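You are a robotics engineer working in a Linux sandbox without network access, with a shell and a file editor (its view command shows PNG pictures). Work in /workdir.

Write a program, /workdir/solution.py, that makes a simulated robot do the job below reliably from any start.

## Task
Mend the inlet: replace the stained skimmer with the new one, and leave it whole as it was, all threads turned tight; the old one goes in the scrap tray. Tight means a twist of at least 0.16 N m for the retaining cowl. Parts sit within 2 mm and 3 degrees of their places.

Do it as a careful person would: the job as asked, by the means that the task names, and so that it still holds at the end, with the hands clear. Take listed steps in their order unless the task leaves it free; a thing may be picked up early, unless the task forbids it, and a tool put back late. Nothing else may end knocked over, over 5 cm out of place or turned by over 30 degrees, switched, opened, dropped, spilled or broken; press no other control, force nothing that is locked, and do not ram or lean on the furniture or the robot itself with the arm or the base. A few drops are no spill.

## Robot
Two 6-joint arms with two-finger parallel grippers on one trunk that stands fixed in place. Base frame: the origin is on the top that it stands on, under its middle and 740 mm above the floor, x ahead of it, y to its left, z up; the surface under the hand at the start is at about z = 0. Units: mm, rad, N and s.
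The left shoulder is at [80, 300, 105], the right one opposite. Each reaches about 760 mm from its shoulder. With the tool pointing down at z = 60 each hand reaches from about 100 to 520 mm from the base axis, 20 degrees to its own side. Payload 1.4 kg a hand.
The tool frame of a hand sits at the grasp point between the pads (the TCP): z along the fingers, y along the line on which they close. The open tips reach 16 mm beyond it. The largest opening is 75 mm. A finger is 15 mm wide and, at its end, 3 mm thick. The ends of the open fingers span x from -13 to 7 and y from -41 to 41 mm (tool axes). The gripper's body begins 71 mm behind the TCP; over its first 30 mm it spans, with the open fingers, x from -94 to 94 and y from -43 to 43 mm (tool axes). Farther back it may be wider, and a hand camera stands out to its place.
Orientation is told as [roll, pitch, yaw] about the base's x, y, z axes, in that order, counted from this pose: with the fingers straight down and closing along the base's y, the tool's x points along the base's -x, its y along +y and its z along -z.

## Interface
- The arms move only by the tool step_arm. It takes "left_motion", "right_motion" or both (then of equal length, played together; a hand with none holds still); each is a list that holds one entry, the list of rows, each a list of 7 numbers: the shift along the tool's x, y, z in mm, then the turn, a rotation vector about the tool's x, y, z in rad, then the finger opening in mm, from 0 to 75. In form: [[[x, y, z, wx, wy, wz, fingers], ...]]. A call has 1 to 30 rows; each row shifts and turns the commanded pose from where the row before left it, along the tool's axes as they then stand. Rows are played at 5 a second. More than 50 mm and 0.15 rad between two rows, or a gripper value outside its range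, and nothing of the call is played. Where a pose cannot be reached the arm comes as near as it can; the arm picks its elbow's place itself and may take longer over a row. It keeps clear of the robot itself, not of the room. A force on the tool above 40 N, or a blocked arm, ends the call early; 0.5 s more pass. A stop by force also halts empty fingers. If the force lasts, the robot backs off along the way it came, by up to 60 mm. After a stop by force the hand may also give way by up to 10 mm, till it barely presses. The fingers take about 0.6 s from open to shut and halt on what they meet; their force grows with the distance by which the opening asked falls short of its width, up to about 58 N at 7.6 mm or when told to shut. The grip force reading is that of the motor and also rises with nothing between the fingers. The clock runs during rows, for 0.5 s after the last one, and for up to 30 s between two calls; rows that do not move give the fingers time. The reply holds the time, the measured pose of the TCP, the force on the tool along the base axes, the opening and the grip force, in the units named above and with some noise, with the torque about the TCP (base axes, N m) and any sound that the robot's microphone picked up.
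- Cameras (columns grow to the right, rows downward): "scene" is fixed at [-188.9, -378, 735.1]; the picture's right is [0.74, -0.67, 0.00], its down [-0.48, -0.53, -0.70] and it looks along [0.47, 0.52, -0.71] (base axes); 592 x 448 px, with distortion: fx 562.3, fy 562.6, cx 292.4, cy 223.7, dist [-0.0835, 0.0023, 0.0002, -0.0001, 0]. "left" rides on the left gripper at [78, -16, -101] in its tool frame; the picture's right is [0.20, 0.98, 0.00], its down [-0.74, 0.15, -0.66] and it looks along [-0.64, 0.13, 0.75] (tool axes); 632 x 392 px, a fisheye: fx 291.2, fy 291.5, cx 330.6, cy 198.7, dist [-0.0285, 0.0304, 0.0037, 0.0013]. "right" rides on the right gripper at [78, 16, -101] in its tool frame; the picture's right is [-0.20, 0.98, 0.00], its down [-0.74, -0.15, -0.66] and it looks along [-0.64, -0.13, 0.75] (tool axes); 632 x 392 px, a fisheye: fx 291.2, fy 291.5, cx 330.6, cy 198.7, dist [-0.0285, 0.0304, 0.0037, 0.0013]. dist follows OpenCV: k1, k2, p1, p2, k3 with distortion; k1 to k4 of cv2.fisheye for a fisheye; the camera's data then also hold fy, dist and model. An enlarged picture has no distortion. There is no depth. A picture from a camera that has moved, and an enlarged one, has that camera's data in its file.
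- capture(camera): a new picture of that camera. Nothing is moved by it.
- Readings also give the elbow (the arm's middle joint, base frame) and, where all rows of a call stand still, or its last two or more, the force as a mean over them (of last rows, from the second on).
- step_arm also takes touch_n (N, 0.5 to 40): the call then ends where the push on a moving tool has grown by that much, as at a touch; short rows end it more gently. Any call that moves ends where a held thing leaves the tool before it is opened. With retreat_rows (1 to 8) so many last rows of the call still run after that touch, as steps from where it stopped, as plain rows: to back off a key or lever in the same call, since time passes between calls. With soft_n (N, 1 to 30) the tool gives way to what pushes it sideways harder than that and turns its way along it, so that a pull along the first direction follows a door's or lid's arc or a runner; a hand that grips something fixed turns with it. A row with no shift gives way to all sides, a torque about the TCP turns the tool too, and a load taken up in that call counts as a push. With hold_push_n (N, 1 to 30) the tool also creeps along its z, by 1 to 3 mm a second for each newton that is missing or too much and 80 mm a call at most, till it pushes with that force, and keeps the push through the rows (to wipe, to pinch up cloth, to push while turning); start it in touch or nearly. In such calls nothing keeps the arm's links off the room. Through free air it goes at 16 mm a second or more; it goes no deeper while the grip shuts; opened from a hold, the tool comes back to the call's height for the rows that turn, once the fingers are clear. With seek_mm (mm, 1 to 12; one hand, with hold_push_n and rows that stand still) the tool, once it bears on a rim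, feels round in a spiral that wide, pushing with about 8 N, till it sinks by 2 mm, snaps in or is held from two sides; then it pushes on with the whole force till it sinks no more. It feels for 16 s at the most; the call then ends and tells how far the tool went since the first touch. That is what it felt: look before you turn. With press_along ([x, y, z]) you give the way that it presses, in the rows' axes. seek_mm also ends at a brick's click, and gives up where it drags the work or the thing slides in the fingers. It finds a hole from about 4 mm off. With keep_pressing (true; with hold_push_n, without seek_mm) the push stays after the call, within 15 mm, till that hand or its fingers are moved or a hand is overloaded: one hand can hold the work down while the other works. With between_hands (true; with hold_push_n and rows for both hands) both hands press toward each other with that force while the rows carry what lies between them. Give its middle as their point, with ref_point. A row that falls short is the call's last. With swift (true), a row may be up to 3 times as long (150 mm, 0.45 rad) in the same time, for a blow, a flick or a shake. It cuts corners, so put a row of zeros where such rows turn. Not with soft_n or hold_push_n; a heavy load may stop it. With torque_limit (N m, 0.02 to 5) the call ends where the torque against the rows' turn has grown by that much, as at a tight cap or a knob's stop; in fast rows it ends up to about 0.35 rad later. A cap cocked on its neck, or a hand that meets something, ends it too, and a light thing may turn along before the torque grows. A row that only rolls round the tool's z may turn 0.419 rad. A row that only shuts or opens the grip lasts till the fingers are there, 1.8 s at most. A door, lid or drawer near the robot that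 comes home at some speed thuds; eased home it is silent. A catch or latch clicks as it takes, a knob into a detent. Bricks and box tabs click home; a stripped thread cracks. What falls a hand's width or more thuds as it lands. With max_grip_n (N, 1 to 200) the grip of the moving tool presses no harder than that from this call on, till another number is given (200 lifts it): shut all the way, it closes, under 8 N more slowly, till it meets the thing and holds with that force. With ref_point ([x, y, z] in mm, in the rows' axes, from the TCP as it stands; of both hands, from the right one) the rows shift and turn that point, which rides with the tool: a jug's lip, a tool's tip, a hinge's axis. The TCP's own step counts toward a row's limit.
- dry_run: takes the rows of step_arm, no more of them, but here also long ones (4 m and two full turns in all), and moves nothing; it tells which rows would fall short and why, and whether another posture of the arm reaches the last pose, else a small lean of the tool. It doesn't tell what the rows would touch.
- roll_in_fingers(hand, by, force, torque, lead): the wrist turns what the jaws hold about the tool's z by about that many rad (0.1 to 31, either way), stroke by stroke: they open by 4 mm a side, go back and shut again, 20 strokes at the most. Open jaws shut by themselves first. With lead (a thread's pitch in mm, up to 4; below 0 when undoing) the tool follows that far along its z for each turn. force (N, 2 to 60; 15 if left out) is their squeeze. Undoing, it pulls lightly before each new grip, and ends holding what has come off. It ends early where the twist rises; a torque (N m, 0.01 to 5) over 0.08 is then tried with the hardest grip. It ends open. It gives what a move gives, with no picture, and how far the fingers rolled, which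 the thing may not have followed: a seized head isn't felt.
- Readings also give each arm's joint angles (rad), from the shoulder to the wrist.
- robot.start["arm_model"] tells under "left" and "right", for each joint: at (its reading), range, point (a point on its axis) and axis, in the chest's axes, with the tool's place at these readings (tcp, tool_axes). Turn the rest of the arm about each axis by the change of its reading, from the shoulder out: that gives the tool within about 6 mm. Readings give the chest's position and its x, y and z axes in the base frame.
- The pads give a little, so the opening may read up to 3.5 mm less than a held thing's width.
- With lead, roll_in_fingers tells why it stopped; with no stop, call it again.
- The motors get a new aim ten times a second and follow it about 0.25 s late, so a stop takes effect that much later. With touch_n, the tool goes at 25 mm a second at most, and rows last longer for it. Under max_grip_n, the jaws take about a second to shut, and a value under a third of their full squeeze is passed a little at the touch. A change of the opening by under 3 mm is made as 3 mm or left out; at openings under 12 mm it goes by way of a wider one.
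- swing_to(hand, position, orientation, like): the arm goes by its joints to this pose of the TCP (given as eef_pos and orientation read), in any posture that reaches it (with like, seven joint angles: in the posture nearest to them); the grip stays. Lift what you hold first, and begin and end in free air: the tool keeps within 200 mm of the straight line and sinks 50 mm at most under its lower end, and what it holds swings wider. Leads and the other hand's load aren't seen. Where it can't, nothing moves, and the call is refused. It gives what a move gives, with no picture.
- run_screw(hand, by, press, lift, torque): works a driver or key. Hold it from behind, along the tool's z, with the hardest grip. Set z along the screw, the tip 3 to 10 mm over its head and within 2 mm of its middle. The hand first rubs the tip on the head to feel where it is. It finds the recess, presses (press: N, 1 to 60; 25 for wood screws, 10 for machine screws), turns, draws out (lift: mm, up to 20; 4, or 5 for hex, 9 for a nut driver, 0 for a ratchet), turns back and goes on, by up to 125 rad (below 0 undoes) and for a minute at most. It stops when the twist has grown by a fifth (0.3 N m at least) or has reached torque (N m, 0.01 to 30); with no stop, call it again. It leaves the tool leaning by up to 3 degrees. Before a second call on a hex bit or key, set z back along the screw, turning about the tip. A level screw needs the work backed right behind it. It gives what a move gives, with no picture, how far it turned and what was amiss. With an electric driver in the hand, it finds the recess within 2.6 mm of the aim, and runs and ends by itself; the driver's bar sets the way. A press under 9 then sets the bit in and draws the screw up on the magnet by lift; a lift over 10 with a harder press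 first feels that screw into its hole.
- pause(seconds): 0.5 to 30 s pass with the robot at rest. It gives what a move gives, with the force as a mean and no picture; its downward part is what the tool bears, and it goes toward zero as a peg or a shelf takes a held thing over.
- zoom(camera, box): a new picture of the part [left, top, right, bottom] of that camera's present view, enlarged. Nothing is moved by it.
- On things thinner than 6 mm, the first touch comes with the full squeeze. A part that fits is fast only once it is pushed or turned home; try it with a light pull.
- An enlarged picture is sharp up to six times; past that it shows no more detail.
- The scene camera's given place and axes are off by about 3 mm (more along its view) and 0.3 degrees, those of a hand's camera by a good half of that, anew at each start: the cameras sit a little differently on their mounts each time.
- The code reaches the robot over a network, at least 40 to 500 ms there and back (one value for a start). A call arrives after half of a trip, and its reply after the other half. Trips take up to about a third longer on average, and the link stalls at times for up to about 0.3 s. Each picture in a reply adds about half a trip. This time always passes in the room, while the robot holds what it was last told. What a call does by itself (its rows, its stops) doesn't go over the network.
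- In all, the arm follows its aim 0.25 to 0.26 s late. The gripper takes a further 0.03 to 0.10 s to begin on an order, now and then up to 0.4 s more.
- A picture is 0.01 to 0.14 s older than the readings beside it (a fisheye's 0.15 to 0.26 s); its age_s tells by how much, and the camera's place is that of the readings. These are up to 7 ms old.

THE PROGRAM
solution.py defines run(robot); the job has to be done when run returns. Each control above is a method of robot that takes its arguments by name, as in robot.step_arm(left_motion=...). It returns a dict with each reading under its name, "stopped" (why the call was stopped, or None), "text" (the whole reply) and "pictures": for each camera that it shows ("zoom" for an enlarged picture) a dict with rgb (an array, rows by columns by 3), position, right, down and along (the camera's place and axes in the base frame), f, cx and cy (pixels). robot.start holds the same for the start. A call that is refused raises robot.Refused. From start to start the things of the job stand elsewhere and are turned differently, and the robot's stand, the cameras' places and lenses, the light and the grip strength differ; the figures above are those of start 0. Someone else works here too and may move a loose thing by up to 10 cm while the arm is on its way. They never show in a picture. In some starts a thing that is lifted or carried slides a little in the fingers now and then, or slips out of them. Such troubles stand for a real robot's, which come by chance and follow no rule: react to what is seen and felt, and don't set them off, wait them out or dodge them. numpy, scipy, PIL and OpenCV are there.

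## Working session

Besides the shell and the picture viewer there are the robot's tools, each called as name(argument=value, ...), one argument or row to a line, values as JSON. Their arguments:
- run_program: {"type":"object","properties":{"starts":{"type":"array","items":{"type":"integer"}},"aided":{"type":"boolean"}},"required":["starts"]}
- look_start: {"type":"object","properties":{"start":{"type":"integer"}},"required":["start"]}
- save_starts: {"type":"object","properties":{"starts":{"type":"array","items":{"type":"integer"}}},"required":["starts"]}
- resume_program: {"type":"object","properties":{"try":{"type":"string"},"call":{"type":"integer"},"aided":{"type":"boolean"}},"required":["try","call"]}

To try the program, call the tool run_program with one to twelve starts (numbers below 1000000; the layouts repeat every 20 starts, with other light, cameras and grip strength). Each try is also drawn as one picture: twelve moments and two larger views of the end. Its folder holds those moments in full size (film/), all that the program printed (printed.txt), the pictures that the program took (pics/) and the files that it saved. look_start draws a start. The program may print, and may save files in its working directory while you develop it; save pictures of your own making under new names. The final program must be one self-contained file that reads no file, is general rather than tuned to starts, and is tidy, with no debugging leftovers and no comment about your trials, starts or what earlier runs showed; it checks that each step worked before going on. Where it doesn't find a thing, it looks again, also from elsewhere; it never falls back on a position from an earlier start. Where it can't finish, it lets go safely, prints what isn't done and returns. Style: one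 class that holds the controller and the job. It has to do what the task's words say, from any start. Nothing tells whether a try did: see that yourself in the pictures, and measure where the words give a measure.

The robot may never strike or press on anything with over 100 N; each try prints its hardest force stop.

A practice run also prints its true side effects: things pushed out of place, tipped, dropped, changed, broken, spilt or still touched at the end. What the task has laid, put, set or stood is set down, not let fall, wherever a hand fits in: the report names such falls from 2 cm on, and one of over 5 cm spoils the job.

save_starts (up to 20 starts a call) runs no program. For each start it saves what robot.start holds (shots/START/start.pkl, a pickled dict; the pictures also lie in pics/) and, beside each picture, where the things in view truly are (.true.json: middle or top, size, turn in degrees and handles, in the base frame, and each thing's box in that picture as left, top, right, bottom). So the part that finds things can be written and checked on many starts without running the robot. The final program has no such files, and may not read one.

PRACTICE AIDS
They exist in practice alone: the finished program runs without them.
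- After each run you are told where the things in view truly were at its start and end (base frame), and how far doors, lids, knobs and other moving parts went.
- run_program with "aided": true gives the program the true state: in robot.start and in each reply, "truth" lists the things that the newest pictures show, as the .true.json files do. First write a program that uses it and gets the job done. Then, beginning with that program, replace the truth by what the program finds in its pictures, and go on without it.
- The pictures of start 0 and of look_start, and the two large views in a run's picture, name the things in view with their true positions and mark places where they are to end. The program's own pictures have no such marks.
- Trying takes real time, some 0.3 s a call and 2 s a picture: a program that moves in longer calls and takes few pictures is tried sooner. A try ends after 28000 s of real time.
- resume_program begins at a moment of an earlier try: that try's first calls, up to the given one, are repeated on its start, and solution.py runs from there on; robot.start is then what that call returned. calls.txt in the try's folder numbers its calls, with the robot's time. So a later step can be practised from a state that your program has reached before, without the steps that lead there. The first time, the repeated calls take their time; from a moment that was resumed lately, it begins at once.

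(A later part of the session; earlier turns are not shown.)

```bash
cd /workdir; ls; ls dev; wc -l dev/*.py; cat dev/core1.py
```

```text
dev
pics
runs
shots
solution.py
start0
base0.py
build.py
cal1.py
cal2.py
cal3.py
cal4.py
cal5.py
cal_004_start0.pkl
cal_004_start0b.pkl
cal_004_start4.pkl
cal_004_start4b.pkl
core1.py
devtail.py
e1.py
e2.py
e3.py
fing.py
geo1.py
kin.py
last.sh
mont.py
off.py
vis0.py
   35 dev/base0.py
    7 dev/build.py
   34 dev/cal1.py
   64 dev/cal2.py
   28 dev/cal3.py
   37 dev/cal4.py
   28 dev/cal5.py
  360 dev/core1.py
   49 dev/devtail.py
   25 dev/e1.py
   21 dev/e2.py
   13 dev/e3.py
   47 dev/fing.py
   32 dev/geo1.py
   35 dev/kin.py
   15 dev/mont.py
   18 dev/off.py
   40 dev/vis0.py
  888 total
import cv2
import numpy as np
from scipy.ndimage import gaussian_filter, map_coordinates
from scipy.optimize import least_squares
from scipy.spatial.transform import Rotation

HANDS = ("left", "right")
JOINTS = [0, 1, 3, 4, 5, 6]
UP = np.array([0.0, 0.0, 1.0])
DOWN = np.diag([-1.0, 1.0, -1.0])
FINGER = np.array([[6.1, 7.1, -10.7], [6.1, 2.6, 14.8], [5.4, 1.1, 16.0],
                   [4.2, 0.2, 16.0], [-5.8, -0.2, 14.8], [-31.0, 0.6, -13.9]])
FINGER_HULL = np.array([[9, -2, 19], [9, 6, 19], [-8, -2, 19], [-8, 6, 19],
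                        [9, -2, -71], [9, 34, -71], [-85, -2, -71], [-85, 34, -71]], float)
BLOCK_TOP = 32.0
SPREAD = np.r_[np.radians([1.5, 1.5, 1.5, 2.5, 2.5, 2.5]), np.radians([0.15, 0.3, 0.6]),
               6.0, 6.0, np.radians(2.0), [0.3] * 3, np.radians([0.25] * 3)]


def frame(place=(0, 0, 0), turn=(0, 0, 0)):
    pose = np.eye(4)
    pose[:3, :3] = cv2.Rodrigues(np.array(turn, float))[0]
    pose[:3, 3] = place
    return pose


def upright(place, yaw):
    pose = frame(place, UP * yaw)
    pose[:3, :3] = pose[:3, :3] @ DOWN
    return pose


def inverse(pose):
    back = np.eye(4)
    back[:3, :3] = pose[:3, :3].T
    back[:3, 3] = -pose[:3, :3].T @ pose[:3, 3]
    return back


def carry(pose, points):
    return np.asarray(points, float) @ pose[:3, :3].T + pose[:3, 3]


def gap(start, end):
    """Shift and turn, in the common frame, that lead from one pose to another."""
    return np.r_[end[:3, 3] - start[:3, 3], Rotation.from_matrix(end[:3, :3] @ start[:3, :3].T).as_rotvec()]


def moved(pose, step):
    out = frame(pose[:3, 3] + step[:3], step[3:6] if len(step) > 3 else (0, 0, 0))
    out[:3, :3] = out[:3, :3] @ pose[:3, :3]
    return out


def unit(vectors):
    return vectors / np.maximum(np.linalg.norm(vectors, axis=-1, keepdims=True), 1e-9)


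def camera_pose(picture):
    pose = np.eye(4)
    pose[:3, :3] = Rotation.from_matrix(np.array([picture[k] for k in ("right", "down", "along")]).T).as_matrix()
    pose[:3, 3] = picture["position"]
    return pose


def project(picture, points):
    """Pixels of points given in the camera's frame."""
    x, y, z = np.atleast_2d(points).T
    k = picture.get("dist")
    if picture.get("model") == "fisheye":
        off = np.hypot(x, y) + 1e-9
        t = np.arctan2(off, z)
        scale = t * (1 + k[0] * t ** 2 + k[1] * t ** 4 + k[2] * t ** 6 + k[3] * t ** 8) / off
    else:
        scale = 1 / np.maximum(z, 1.0)
        if k is not None:
            r2 = np.minimum((x * x + y * y) * scale ** 2, 1.5)
            scale = scale * (1 + k[0] * r2 + k[1] * r2 ** 2)
    return np.c_[picture["cx"] + picture["f"] * x * scale, picture["cy"] + picture.get("fy", picture["f"]) * y * scale]


def sample(image, pixels, outside=np.nan):
    return map_coordinates(image, [pixels[..., 1], pixels[..., 0]], order=1, cval=outside)


def ring(radius, height, count, centre=(0, 0)):
    """Points of a level circle and its tangents, anticlockwise."""
    a = np.linspace(0, 2 * np.pi, count, endpoint=False)
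    points = np.c_[centre[0] + radius * np.cos(a), centre[1] + radius * np.sin(a), np.full(count, float(height))]
    return np.c_[points, -np.sin(a), np.cos(a), np.zeros(count)]


def line(start, end, count, margin=0.05):
    start, end = np.array(start, float), np.array(end, float)
    share = np.linspace(margin, 1 - margin, count)[:, None]
    return np.c_[start + share * (end - start), np.tile(unit(end - start), (count, 1))]


def reverse(curve):
    return curve * [1, 1, 1, -1, -1, -1]


def outline(picture, pose, curve):
    """Pixels of a curve and the normals that point to its left as the camera sees it."""
    pixels = project(picture, carry(pose, curve[:, :3]))
    along = unit(project(picture, carry(pose, curve[:, :3] + 0.2 * curve[:, 3:])) - pixels)
    return pixels, np.c_[along[:, 1], -along[:, 0]]


def find_edges(image, pixels, normals, reach, least):
    """For each pixel the steepest rise of the image along its normal."""
    steps = np.arange(-reach, reach + 0.01, 0.5)
    profile = sample(image, pixels[:, None] + steps[None, :, None] * normals[:, None])
    slope = np.nan_to_num(2 * np.gradient(profile, axis=1), nan=0.0)
    best = slope.argmax(1)
    peak = slope.max(1)
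    weight = np.clip(slope - 0.5 * peak[:, None], 0, None) * (np.abs(steps[None] - steps[best][:, None]) < 2.6)
    offset = (weight * steps).sum(1) / (weight.sum(1) + 1e-9)
    good = (peak > least) & (best > 0) & (best < len(steps) - 1)
    return pixels + offset[:, None] * normals, good


def best_shift(picture, image, pose, curve, reach):
    """The turn of the camera that lays a curve best on the image's edges, up to reach pixels."""
    grain = max(1.0, reach / 20)
    dy, dx = np.gradient(gaussian_filter(image, grain))
    pixels, normals = outline(picture, pose, curve)
    steps = np.arange(-reach, reach + 0.01, grain)
    shifts = np.stack(np.meshgrid(steps, steps), -1).reshape(-1, 1, 2)
    at = pixels[None] + shifts
    slope = sample(dx, at, 0.0) * normals[:, 0] + sample(dy, at, 0.0) * normals[:, 1]
    return shifts[np.tanh(slope * grain / 8).sum(1).argmax(), 0]


def fit_curve(picture, image, place, spread, curve, reaches, least=4.0, search=0.0):
    """Fits the parameters of place(), the curve's pose before the camera, to the image's edges."""
    spread = np.asarray(spread, float)
    x = np.zeros(len(spread))
    if search:
        pixels = project(picture, carry(place(x), curve[:, :3]))
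        aim = pixels + best_shift(picture, image, place(x), curve, search)
        x = least_squares(lambda v: np.r_[(project(picture, carry(place(v * spread), curve[:, :3])) - aim).ravel() / 10, v], x).x
    for reach in reaches:
        pixels, normals = outline(picture, place(x * spread), curve)
        edges, good = find_edges(image, pixels, normals, reach, least)
        noise = max(0.5, reach / 6)

        def misses(v):
            return ((project(picture, carry(place(v * spread), curve[:, :3])) - edges) * normals).sum(1)

        fit = least_squares(lambda v: np.r_[misses(v)[good] / noise, v], x, loss="cauchy" if reach < 6 else "soft_l1", max_nfev=30)
        x = fit.x
    inlier = good & (np.abs(misses(x)) < 1.3)
    doubt = np.sqrt(np.diag(np.linalg.pinv(fit.jac.T @ fit.jac))) * spread
    return x * spread, inlier, doubt


def block_curve():
    corners = np.array([[1, 1], [-1, 1], [-1, -1], [1, -1]], float)
    holes = [reverse(ring(3.6, BLOCK_TOP, 14, 40 * c)) for c in corners]
    sides = [line([*50 * a, BLOCK_TOP - 1.3], [*50 * b, BLOCK_TOP - 1.3], 22) for a, b in zip(corners, np.roll(corners, -1, 0))]
    return np.vstack(holes + sides)


def behind_cylinder(eye, points, axis, radius, low, high):
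    hidden = np.zeros(len(points), bool)
    for height in np.linspace(low, high, 16):
        share = (height - points[:, 2]) / (eye[2] - points[:, 2])
        at = points[:, :2] + share[:, None] * (eye[:2] - points[:, :2])
        hidden |= (share > 0) & (np.linalg.norm(at - axis[:2], axis=1) < radius)
    return hidden


class InletJob:
    def __init__(self, robot):
        self.robot = robot
        self.state = dict(robot.start)
        self.arm = {h: {k: np.array(v, float) for k, v in robot.start["arm_model"][h].items()} for h in HANDS}
        self.chest = np.array(robot.start["chest position"], float)
        self.lens = {c: p for c, p in robot.start["pictures"].items()}
        self.mount = {h: inverse(self.reading(h)) @ camera_pose(self.lens[h]) for h in HANDS}
        self.bias = {h: np.zeros(len(SPREAD)) for h in HANDS}
        self.slack = {h: np.zeros(6) for h in HANDS}
        self.sightings = {h: [] for h in HANDS}
        self.opening = {h: 75.0 for h in HANDS}
        self.block = np.eye(4)

    # ---- the arm and its errors

    def reading(self, hand):
        pose = frame(self.state[hand + "_eef_pos"])
        pose[:3, :3] = Rotation.from_euler("xyz", self.state[hand + "_orientation"]).as_matrix() @ DOWN
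        return pose

    def chain(self, hand, angles):
        arm, pose, axes, points = self.arm[hand], frame(self.chest), [], []
        for j, angle in zip(JOINTS, angles):
            axes.append(pose[:3, :3] @ unit(arm["axis"][j]))
            points.append(carry(pose, arm["point"][j]))
            link = frame(turn=unit(arm["axis"][j]) * (angle - arm["at"][j]))
            link[:3, 3] = arm["point"][j] - link[:3, :3] @ arm["point"][j]
            pose = pose @ link
        tool = frame(arm["tcp"])
        tool[:3, :3] = Rotation.from_matrix(arm["tool_axes"].T).as_matrix()
        return pose @ tool, np.array(axes), np.array(points)

    def true_pose(self, hand, angles, bias):
        tool, axes, points = self.chain(hand, angles)
        masses = np.array([1.2, 1.0, 0.7, 0.9])
        centres = np.array([(points[1] + points[2]) / 2, (points[2] + points[3]) / 2, points[4], points[5] + 60 * tool[:3, 2]])
        error = bias[:6].copy()
        for j in (1, 2, 3):
            moment = masses[j - 1:] @ (centres[j - 1:] - points[j])
            error[j] += bias[5 + j] * np.cross(moment, -9.81e-3 * UP) @ axes[j]
        middle = frame(self.block[:3, 3])
        shift = middle @ frame([bias[9], bias[10], 0], UP * bias[11]) @ inverse(middle)
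        return shift @ self.chain(hand, angles + error)[0]

    def angles(self, hand):
        angles = np.array(self.state[hand + "_joint angles"], float)[JOINTS]
        return self.solve(hand, self.reading(hand), angles, lambda q: self.chain(hand, q)[0])[0]

    def solve(self, hand, goal, angles, pose_of=None):
        pose_of = pose_of or (lambda q: moved(self.true_pose(hand, q, self.bias[hand]), self.slack[hand]))
        weight = np.array([1, 1, 1, 200, 200, 200.0])
        for _ in range(40):
            miss = gap(pose_of(angles), goal) * weight
            if np.linalg.norm(miss) < 0.03:
                limits = self.arm[hand]["range"][JOINTS]
                return angles, min((angles - limits[:, 0]).min(), (limits[:, 1] - angles).min())
            tool, axes, points = self.chain(hand, angles)
            slope = np.vstack([np.cross(axes, tool[:3, 3] - points).T, 200 * axes.T])
            step = slope.T @ np.linalg.solve(slope @ slope.T + 10 * np.eye(6), miss)
            angles = angles + step * min(1.0, 0.35 / np.abs(step).max())
        return angles, -1.0

    def tool(self, hand):
        return moved(self.true_pose(hand, self.angles(hand), self.bias[hand]), self.slack[hand])

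    def eye(self, hand):
        return self.tool(hand) @ self.mount[hand] @ frame(self.bias[hand][12:15], self.bias[hand][15:])

    # ---- motion

    def call(self, name, **arguments):
        reply = getattr(self.robot, name)(**arguments)
        self.state.update(reply)
        return reply

    def rows_to(self, hand, goal, pace, turn=0.12):
        start, angles = self.tool(hand), self.angles(hand)
        way = gap(start, goal)
        count = int(np.ceil(max(np.linalg.norm(way[:3]) / pace, np.linalg.norm(way[3:]) / turn, 1e-6)))
        rows, last = [], self.reading(hand)
        for share in np.arange(1, count + 1) / count:
            angles, room = self.solve(hand, moved(start, way * share), angles)
            if room < 0:
                raise RuntimeError(f"the {hand} hand cannot reach {np.round(goal[:3, 3])}")
            pose = self.chain(hand, angles)[0]
            rows.append([*map(float, gap(np.eye(4), inverse(last) @ pose)), self.opening[hand]])
            last = pose
        return rows

    def play(self, hand, rows, **options):
        for first in range(0, len(rows), 30):
            reply = self.call("step_arm", **{hand + "_motion": [rows[first:first + 30]]}, **options)
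            if reply["stopped"] or "out of reach" in reply["text"]:
                return False
        return True

    def still(self, hand, count):
        return [[0.0] * 6 + [self.opening[hand]]] * count

    def move(self, hand, goal, pace=25.0, within=None):
        done = self.play(hand, self.rows_to(hand, goal, pace) + self.still(hand, 1))
        for _ in range(5 if within else 0):
            miss = gap(self.tool(hand), goal)
            if np.linalg.norm(miss[:3]) < within and np.linalg.norm(miss[3:]) < 0.008:
                break
            self.play(hand, self.rows_to(hand, moved(self.tool(hand), 0.8 * miss), pace) + self.still(hand, 1))
        return done

    def grip(self, hand, opening, force=200.0):
        self.opening[hand] = float(opening)
        self.play(hand, self.still(hand, 6), max_grip_n=float(force))
        return self.state[hand + "_width"]

    # ---- seeing

    def close_up(self, hand, points):
        pixels = project(self.lens[hand], carry(inverse(self.eye(hand)), points))
        height, width = self.lens[hand]["rgb"].shape[:2]
        low = np.clip(pixels.min(0), 0, [width - 40, height - 40])
        high = np.clip(pixels.max(0), low + 40, [width, height])
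        return self.call("zoom", camera=hand, box=[float(v) for v in (*low, *high)])["pictures"]["zoom"]

    def behind_fingers(self, hand, points):
        seen = carry(inverse(self.eye(hand)), points)
        flat = seen[:, :2] / seen[:, 2:]
        hidden = np.zeros(len(points), bool)
        for side in (1, -1):
            hull = carry(inverse(self.mount[hand]), (FINGER_HULL + [0, self.state[hand + "_width"] / 2, 0]) * [1, side, 1])
            hull = cv2.convexHull((hull[:, :2] / hull[:, 2:]).astype(np.float32))
            hidden |= [cv2.pointPolygonTest(hull, (float(x), float(y)), False) >= 0 for x, y in flat]
        return hidden

    def find_fingers(self, hand, picture):
        half = FINGER + [0, self.state[hand + "_width"] / 2, 0]
        pieces = ((0, 1, 12, 0.1), (1, 2, 3, 0.2), (3, 4, 5, 0.2), (4, 5, 14, 0.1))
        one = np.vstack([line(half[a], half[b], n, margin) for a, b, n, margin in pieces])
        curve = np.vstack([reverse(one), one * [1, -1, 1, 1, -1, 1]])
        image = gaussian_filter(picture["rgb"][..., 1].astype(float), 0.7)
        mount = self.mount[hand]
        shift, inlier, _ = fit_curve(picture, image, lambda x: inverse(moved(mount, x)), [3.0] * 3, curve, (5, 3, 2.5), search=12)
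        if inlier.mean() > 0.6:
            self.mount[hand] = moved(mount, shift)
        return inlier.mean(), shift

    def sight(self, hand, columns, cowl_on=False, picture=None):
        """Finds the hand's true pose from the block; columns are (axis, radius, low, high) of what hides it."""
        first = not self.sightings[hand]
        if picture is None:
            picture = self.close_up(hand, carry(self.block, ring(95 if first else 72, BLOCK_TOP, 16)[:, :3].tolist() + ring(30, 93, 8)[:, :3].tolist()))
        eye, curve = self.eye(hand), block_curve()
        points = carry(self.block, curve[:, :3])
        hidden = self.behind_fingers(hand, points)
        for column in columns:
            hidden |= behind_cylinder(eye[:3, 3], points, *column)
        curve = curve[~hidden]
        if cowl_on:
            curve = np.vstack([curve, reverse(ring(15.6, 92.6, 30))])
        pixels = project(picture, carry(inverse(eye) @ self.block, curve[:, :3]))
        curve = curve[((pixels > 3) & (pixels < np.array(picture["rgb"].shape[1::-1]) - 4)).all(1)]
        image = gaussian_filter(picture["rgb"][..., 2].astype(float), 0.8)
        pivot = inverse(eye) @ self.block @ frame(UP * BLOCK_TOP)
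        per_mm = picture["f"] / pivot[2, 3]
        spread = [10.0] * 3 + [0.06] * 3 if first else [2.0] * 3 + [0.012] * 3
        step, inlier, doubt = fit_curve(picture, image, lambda x: pivot @ frame(x[:3], x[3:]) @ frame(-UP * BLOCK_TOP), spread, curve,
                                        [r * per_mm for r in ((4, 2.5, 1.5) if first else (2, 1.2))] + [3], search=per_mm * (30 if first else 5))
        seen = pivot @ frame(step[:3], step[3:])
        self.seen = (picture, seen @ frame(-UP * BLOCK_TOP), curve, inlier, step, doubt)
        if inlier.sum() < 40 or inlier.mean() < 0.55:
            return None
        self.sightings[hand].append((self.angles(hand), seen))
        self.learn(hand)
        return picture

    def learn(self, hand):
        def expected(angles, bias):
            eye = self.true_pose(hand, angles, bias) @ self.mount[hand] @ frame(bias[12:15], bias[15:])
            return inverse(eye) @ self.block @ frame(UP * BLOCK_TOP)

        def misses(v):
            weight = np.array([1 / 0.7] * 3 + [1 / 0.005] * 3)
            return np.concatenate([gap(expected(q, v * SPREAD), seen) * weight for q, seen in self.sightings[hand][-14:]] + [v])

        bias = self.bias[hand] = least_squares(misses, self.bias[hand] / SPREAD, max_nfev=6).x * SPREAD
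        angles, seen = self.sightings[hand][-1]
        self.slack[hand] = np.zeros(6)
        self.slack[hand][:3] = self.eye(hand)[:3, :3] @ (expected(angles, bias)[:3, 3] - seen[:3, 3])
```

```bash
cd /workdir/dev; cat devtail.py; cat build.py; cat last.sh; cat off.py; cat mont.py
```

```text
import pickle,time
T0=time.time()
np.set_printoptions(precision=2,suppress=True,linewidth=200)
class Dev(InletJob):
    def __init__(s,robot):
        s.log=[]; s.out=open('dev.txt','w'); s.n=0
        s.snaps={}
        if 'SNAP' in globals():
            import base64,zlib
            s.__dict__.update(pickle.loads(zlib.decompress(base64.b64decode(SNAP)))); s.robot=robot
            for p in s.lens.values(): p['rgb']=np.zeros(p['rgb'],np.uint8)
            s.base=s.__dict__.get('total',0)
        else:
            s.base=0
            super().__init__(robot)
    def snap(s):
        d={k:v for k,v in s.__dict__.items() if k not in('robot','log','out','snaps','seen','base')}
        d['state']={k:v for k,v in s.state.items() if k!='pictures'}
        d['lens']={c:{**p,'rgb':p['rgb'].shape} for c,p in s.lens.items()}
        d['total']=s.base+len(s.log)
        s.snaps[d['total']]=pickle.dumps(d)
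    def say(s,*a): print('#%d'%(s.base+len(s.log)),*a,file=s.out,flush=True)
    def call(s,name,**k):
        s.snap(); r=super().call(name,**k); s.log.append((name,k,r))
        if name not in('capture','zoom'):
            extra=[l for l in r['text'].split('\n') if not l.startswith(('left_','right_','chest','clock','left joints','right joints'))]
            if extra or r['stopped']: s.say(name,r['stopped'],extra)
        return r
    def show(s,h,tag=''):
        T=s.tool(h); L=s.state; e=np.degrees(Rotation.from_matrix(T[:3,:3]@DOWN).as_euler('xyz'))
        s.say(tag,'t=%.0f'%L['clock'],h,T[:3,3],e,'F',L[h+'_force'],L[h+'_torque'],'w',L[h+'_width'],L[h+'_grip_force'],'q5 %.2f'%L[h+'_joint angles'][4])
    def sight(s,h,*a,**k):
        r=super().sight(h,*a,**k); p,pose,curve,inl,step,doubt=s.seen
        s.say('sight',h,'ok' if r is not None else 'FAIL',inl.sum(),len(inl),step[:3],np.degrees(step[3:]),'doubt',doubt[:3],np.degrees(doubt[3:]),'slack',s.slack[h][:3])
        im=p['rgb'].copy()
        for u,i in zip(project(p,carry(pose,curve[:,:3])),inl): cv2.circle(im,(int(round(u[0])),int(round(u[1]))),1,(0,255,0) if i else (255,0,0),-1)
        cv2.imwrite('s%03d.jpg'%(s.base+len(s.log)),im[...,::-1])
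        return r
    def truth(s,name):
        return [t for t in s.state['truth'] if t['name']==name and 'centre' in t][0]
    def tell(s):
        s.say([(t['name'],t['centre'],t.get('yaw'),t.get('tilt'),t.get('foot_top_z')) for t in s.state['truth'] if 'centre' in t and not any(w in t['name'] for w in('duster','leaflet','tray','block'))])
    def save(s):
        s.snap(); pickle.dump((s.robot.start,s.log),open('log.pkl','wb')); pickle.dump(s.snaps,open('snaps.pkl','wb')); s.say('real',time.time()-T0)
def run(robot):
    d=Dev(robot)
    try: exp(d)
    finally: d.save()
import sys,pickle,zlib,base64
# build.py core exp [run call]
s=open(sys.argv[1]).read().split('\n\ndef run(')[0]+open('devtail.py').read()+open(sys.argv[2]).read()
if len(sys.argv)>3:
    sn=pickle.load(open(f'../runs/{sys.argv[3]}/snaps.pkl','rb'))[int(sys.argv[4])]
    s+='\nSNAP=%r\n'%base64.b64encode(zlib.compress(sn))
open('../solution.py','w').write(s)
cd /workdir; R=$(ls -d runs/* | tail -1); echo $R; grep -v "${1:-@@@}" $R/dev.txt | cut -c1-${2:-260}
import pickle,sys,numpy as np,cv2,importlib
np.set_printoptions(precision=2,suppress=True,linewidth=200)
def restore(mod,run,n,snaps=None):
    snaps=snaps or pickle.load(open(f'/workdir/runs/{run}/snaps.pkl','rb'))
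    j=mod.InletJob.__new__(mod.InletJob); j.__dict__.update(pickle.loads(snaps[n]))
    for p in j.lens.values(): p['rgb']=np.zeros(p['rgb'],np.uint8)
    return j
def pictures(mod,run):
    st,log=pickle.load(open(f'/workdir/runs/{run}/log.pkl','rb')); snaps=pickle.load(open(f'/workdir/runs/{run}/snaps.pkl','rb')); base=min(snaps)
    for i,(name,k,r) in enumerate(log):
        if name in('zoom','capture'):
            yield base+i+1,name,k['camera'],list(r['pictures'].values())[0],restore(mod,run,base+i,snaps)
def dots(mod,p,pose,curve,inl=None,im=None):
    im=p['rgb'].copy() if im is None else im
    inl=np.ones(len(curve),bool) if inl is None else inl
    for u,i in zip(mod.project(p,mod.carry(pose,curve[:,:3])),inl):
        if np.abs(u).max()<5000: cv2.circle(im,(int(round(u[0]*8)),int(round(u[1]*8))),8,(0,255,0) if i else (255,0,0),-1,cv2.LINE_AA,3)
    return im
import sys, numpy as np
from PIL import Image, ImageDraw
def mont(fs,out,cols=3,size=(632,392)):
    ims=[]
    for f in fs:
        if isinstance(f,str):
            im=Image.open(f).convert('RGB'); name=f.split('/')[-1]
        else: im=Image.fromarray(f); name=''
        k=min(size[0]/im.width,size[1]/im.height)
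        im=im.resize((int(im.width*k),int(im.height*k)),Image.LANCZOS); c=Image.new('RGB',size); c.paste(im,(0,0))
        ImageDraw.Draw(c).text((3,3),name,fill=(255,255,0)); ims.append(np.array(c))
    while len(ims)%cols: ims.append(np.zeros_like(ims[0]))
    Image.fromarray(np.vstack([np.hstack(ims[i:i+cols]) for i in range(0,len(ims),cols)])).save(out)
if __name__=='__main__':
    mont(sys.argv[2:],'/workdir/pics/m.png',int(sys.argv[1]))
```

```bash
cd /workdir/dev; cat e1.py e2.py e3.py; ls ../runs ../runs/010_start0 ../pics; cat ../shots/0/pics/000_scene.true.json | head -c 4000; python3 mont.py 3 ../start0/pics/000_scene.png ../start0/pics/000_left.png ../start0/pics/000_right.png
```

```text
def exp(d):
    h='left'; B=np.array([*d.truth('inlet block')['centre'][:2],0.]); d.block=frame(B); D=np.radians
    for k in HANDS: d.say(d.find_fingers(k,d.lens[k]))
    col=[(B,30,32,110)]
    d.move(h,upright([280,290,135],0))
    d.move(h,upright([250,100,140],D(30)))
    d.move(h,upright(B+[-20,-10,135],D(40))); d.sight(h,col,True)
    d.move(h,upright(B+[0,0,130],D(30))); d.sight(h,col,True)
    d.move(h,upright(B+[0,0,110],D(-50))); d.sight(h,col,True)
    d.move(h,upright(B+[0,0,64],D(-100)),10,0.5); d.sight(h,col,True); d.show(h)
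    z=64; span=D(150); y0=D(-100)
    for i in range(14):
        d.opening[h]=66.
        d.move(h,upright(B+[0,0,z],y0),10,0.7)
        d.grip(h,0,30); d.show(h,'grip')
        z+=1.5*span/2/np.pi
        d.move(h,upright(B+[0,0,z],y0+span)); d.show(h,'turned')
        if i>=5:
            z0=d.tool(h)[2,3]
            d.play(h,[[0,0,-0.5,0,0,0,0.]]*10+d.still(h,2)); d.show(h,'pull')
            d.sight(h,col); d.tell()
            if d.state[h+'_force'][2]>-3: break
            d.play(h,[[0,0,1,0,0,0,0.]]*5)
        d.grip(h,66)
    d.call('capture',camera='scene')
def exp(d):
    h='left'; B=d.block[:3,3]; D=np.radians
    d.move(h,upright(B+[0,0,72],D(50)),5,0.5)
    d.move(h,upright(B+[0,0,142],D(50)),8); d.show(h,'up')
    d.close_up(h,ring(50,130,8,B)[:,:3]); d.tell()
    P=B+[-120,50,0]
    d.move(h,upright(P+[0,0,142],D(50)),15)
    d.move(h,upright(P+[0,0,35],D(0)),15,1.0); d.show(h,'over')
    d.play(h,[[0,0,0.8,0,0,0,0.]]*20,touch_n=4.); d.show(h,'down')
    d.close_up(h,ring(50,30,8,P)[:,:3]); d.tell()
    d.grip(h,75); d.show(h)
    d.move(h,upright(P+[0,0,135],D(0)),20); d.call('capture',camera=h); d.tell()
    col=[(B,24,32,50),(B,21,32,110)]
    d.move(h,upright(B+[0,0,135],D(10)),20); d.sight(h,col); d.tell()
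    d.move(h,upright(B+[0,0,100],D(0)),20); d.sight(h,col)
    d.opening[h]=55.
    d.move(h,upright(B+[0,0,71],D(0)),10,0.5); d.sight(h,col)
    d.move(h,upright(B+[0,0,71],D(0)),10,0.5); d.sight(h,col); d.show(h)
    d.grip(h,0,30); d.show(h,'grip'); d.close_up(h,ring(35,75,8,B)[:,:3])
    d.move(h,upright(B+[0,0,76],D(0)),1); d.show(h,'lift'); d.close_up(h,ring(35,75,8,B)[:,:3]); d.tell()
    d.move(h,upright(B+[0,0,95],D(0)),3); d.show(h,'lift'); d.sight(h,col); d.tell()
def exp(d):
    h='left'; B=d.block[:3,3]; D=np.radians
    for off in ([0,0],[1,0],[2,0],[3,0],[-1,0],[-2,0],[0,1.5],[0,3]):
        P=B+[-1+off[0],off[1],0]
        d.move(h,upright(P+[0,0,78],0),5,0.4); d.show(h,'above %s'%off)
        rows=d.rows_to(h,upright(P+[0,0,66],0),0.8)
        d.play(h,rows,touch_n=4.); d.show(h,'  touch')
        d.play(h,d.still(h,8),hold_push_n=8.); d.show(h,'  push')
        if d.tool(h)[2,3]>73:
            d.play(h,d.still(h,8),hold_push_n=8.,seek_mm=4.); d.show(h,'  seek')
        d.close_up(h,ring(35,75,8,B)[:,:3])
        d.say([(t['centre'],t['tilt']) for t in d.state['truth'] if t['name'] in('white spacer ring','gas cone','stained skimmer')])
        T=d.tool(h); d.move(h,moved(T,UP*9),3)
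../pics:
leaf.png
leaf2.png
m.png
scenes0.png
scenes12.png
scenes18.png
scenes6.png

../runs:
002_start17
003_start0
004_start0
004_start4
005_start0
007_start0
008_start0
009_start0
010_start0

../runs/010_start0:
calls.txt
dev.txt
film
film.png
log.pkl
pics
printed.txt
snaps.pkl
solution.py
{"time_s": 0.0, "things": [{"name": "new skimmer", "centre": [265.0, 184.0, 15.0], "size": [38.0, 38.0, 22.0], "yaw": -12.0, "tilt": 0, "foot_top_z": [4.0, 26.0], "box": [260, 216, 281, 234]}, {"name": "gas cone", "centre": [290.0, -10.0, 95.0], "size": [38.0, 38.0, 29.0], "yaw": -90.0, "tilt": 0, "foot_top_z": [80.0, 109.0], "box": [352, 237, 372, 253]}, {"name": "retaining cowl", "centre": [290.0, -10.0, 64.0], "size": [54.0, 54.0, 57.0], "yaw": -90.0, "tilt": 0, "foot_top_z": [36.0, 93.0], "box": [343, 234, 379, 282]}, {"name": "scrap tray", "top": [274.0, -166.0, 4.0], "size": [120.0, 100.0], "yaw": -98.0}, {"name": "yellow duster", "centre": [408.0, 396.0, 17.0], "corners": [[303.0, 356.0, 17.0], [534.0, 325.0, 10.0], [492.0, 492.0, 6.0], [299.0, 466.0, 16.0]], "top_z": 55.0, "own_corners": [[301.0, 466.0, 1.0], [304.0, 364.0, 1.0], [497.0, 387.0, 1.0], [448.0, 505.0, 1.0]], "lies_open": 0.33, "box": [196, 105, 322, 173]}, {"name": "scrap tray", "centre": [274.0, -166.0, 8.0], "size": [130.0, 110.0, 16.0], "yaw": -98.0, "tilt": 0, "foot_top_z": [0.0, 16.0], "box": [371, 298, 470, 395]}, {"name": "spares tray", "centre": [260.0, 166.0, 8.0], "size": [130.0, 110.0, 16.0], "yaw": -81.0, "tilt": 0, "foot_top_z": [0.0, 16.0], "box": [229, 199, 321, 267]}, {"name": "ion inlet leaflet", "centre": [533.0, -14.0, 133.0], "size": [420.0, 193.0, 265.0], "yaw": -107.0, "tilt": 0, "foot_top_z": [0.0, 265.0], "box": [347, 32, 598, 317]}, {"name": "inlet block", "centre": [290.0, -10.0, 24.0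], "size": [100.0, 100.0, 48.0], "yaw": -90.0, "tilt": 0, "foot_top_z": [0.0, 48.0], "box": [315, 248, 401, 316]}]}
```

View /workdir/pics/m.png

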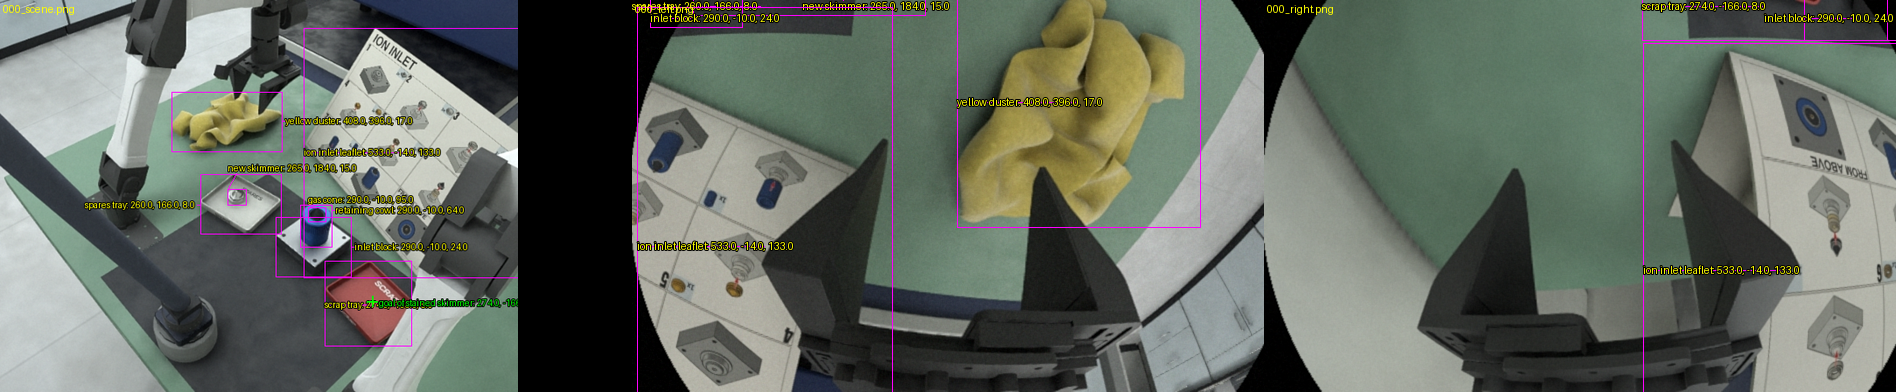

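```bash
cd /workdir/dev; ls ../runs/009_start0/pics/*.png ../runs/008_start0/pics/*.png ../runs/010_start0/pics/*.png; python3 mont.py 3 $(ls ../runs/009_start0/pics/*.png | tail -12)
```

```text
../runs/008_start0/pics/000_left.png
../runs/008_start0/pics/000_right.png
../runs/008_start0/pics/000_scene.png
../runs/008_start0/pics/005_zoom.png
../runs/008_start0/pics/007_zoom.png
../runs/008_start0/pics/010_zoom.png
../runs/008_start0/pics/013_zoom.png
../runs/008_start0/pics/064_zoom.png
../runs/008_start0/pics/076_zoom.png
../runs/008_start0/pics/087_zoom.png
../runs/008_start0/pics/088_scene.png
../runs/009_start0/pics/089_scene.png
../runs/009_start0/pics/094_zoom.png
../runs/009_start0/pics/100_zoom.png
../runs/009_start0/pics/104_left.png
../runs/009_start0/pics/106_zoom.png
../runs/009_start0/pics/108_zoom.png
../runs/009_start0/pics/116_zoom.png
../runs/009_start0/pics/121_zoom.png
../runs/009_start0/pics/124_zoom.png
../runs/009_start0/pics/126_zoom.png
../runs/009_start0/pics/128_zoom.png
../runs/010_start0/pics/130_zoom.png
../runs/010_start0/pics/140_zoom.png
../runs/010_start0/pics/151_zoom.png
../runs/010_start0/pics/162_zoom.png
../runs/010_start0/pics/173_zoom.png
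../runs/010_start0/pics/184_zoom.png
../runs/010_start0/pics/195_zoom.png
../runs/010_start0/pics/206_zoom.png
../runs/010_start0/pics/218_zoom.png
```

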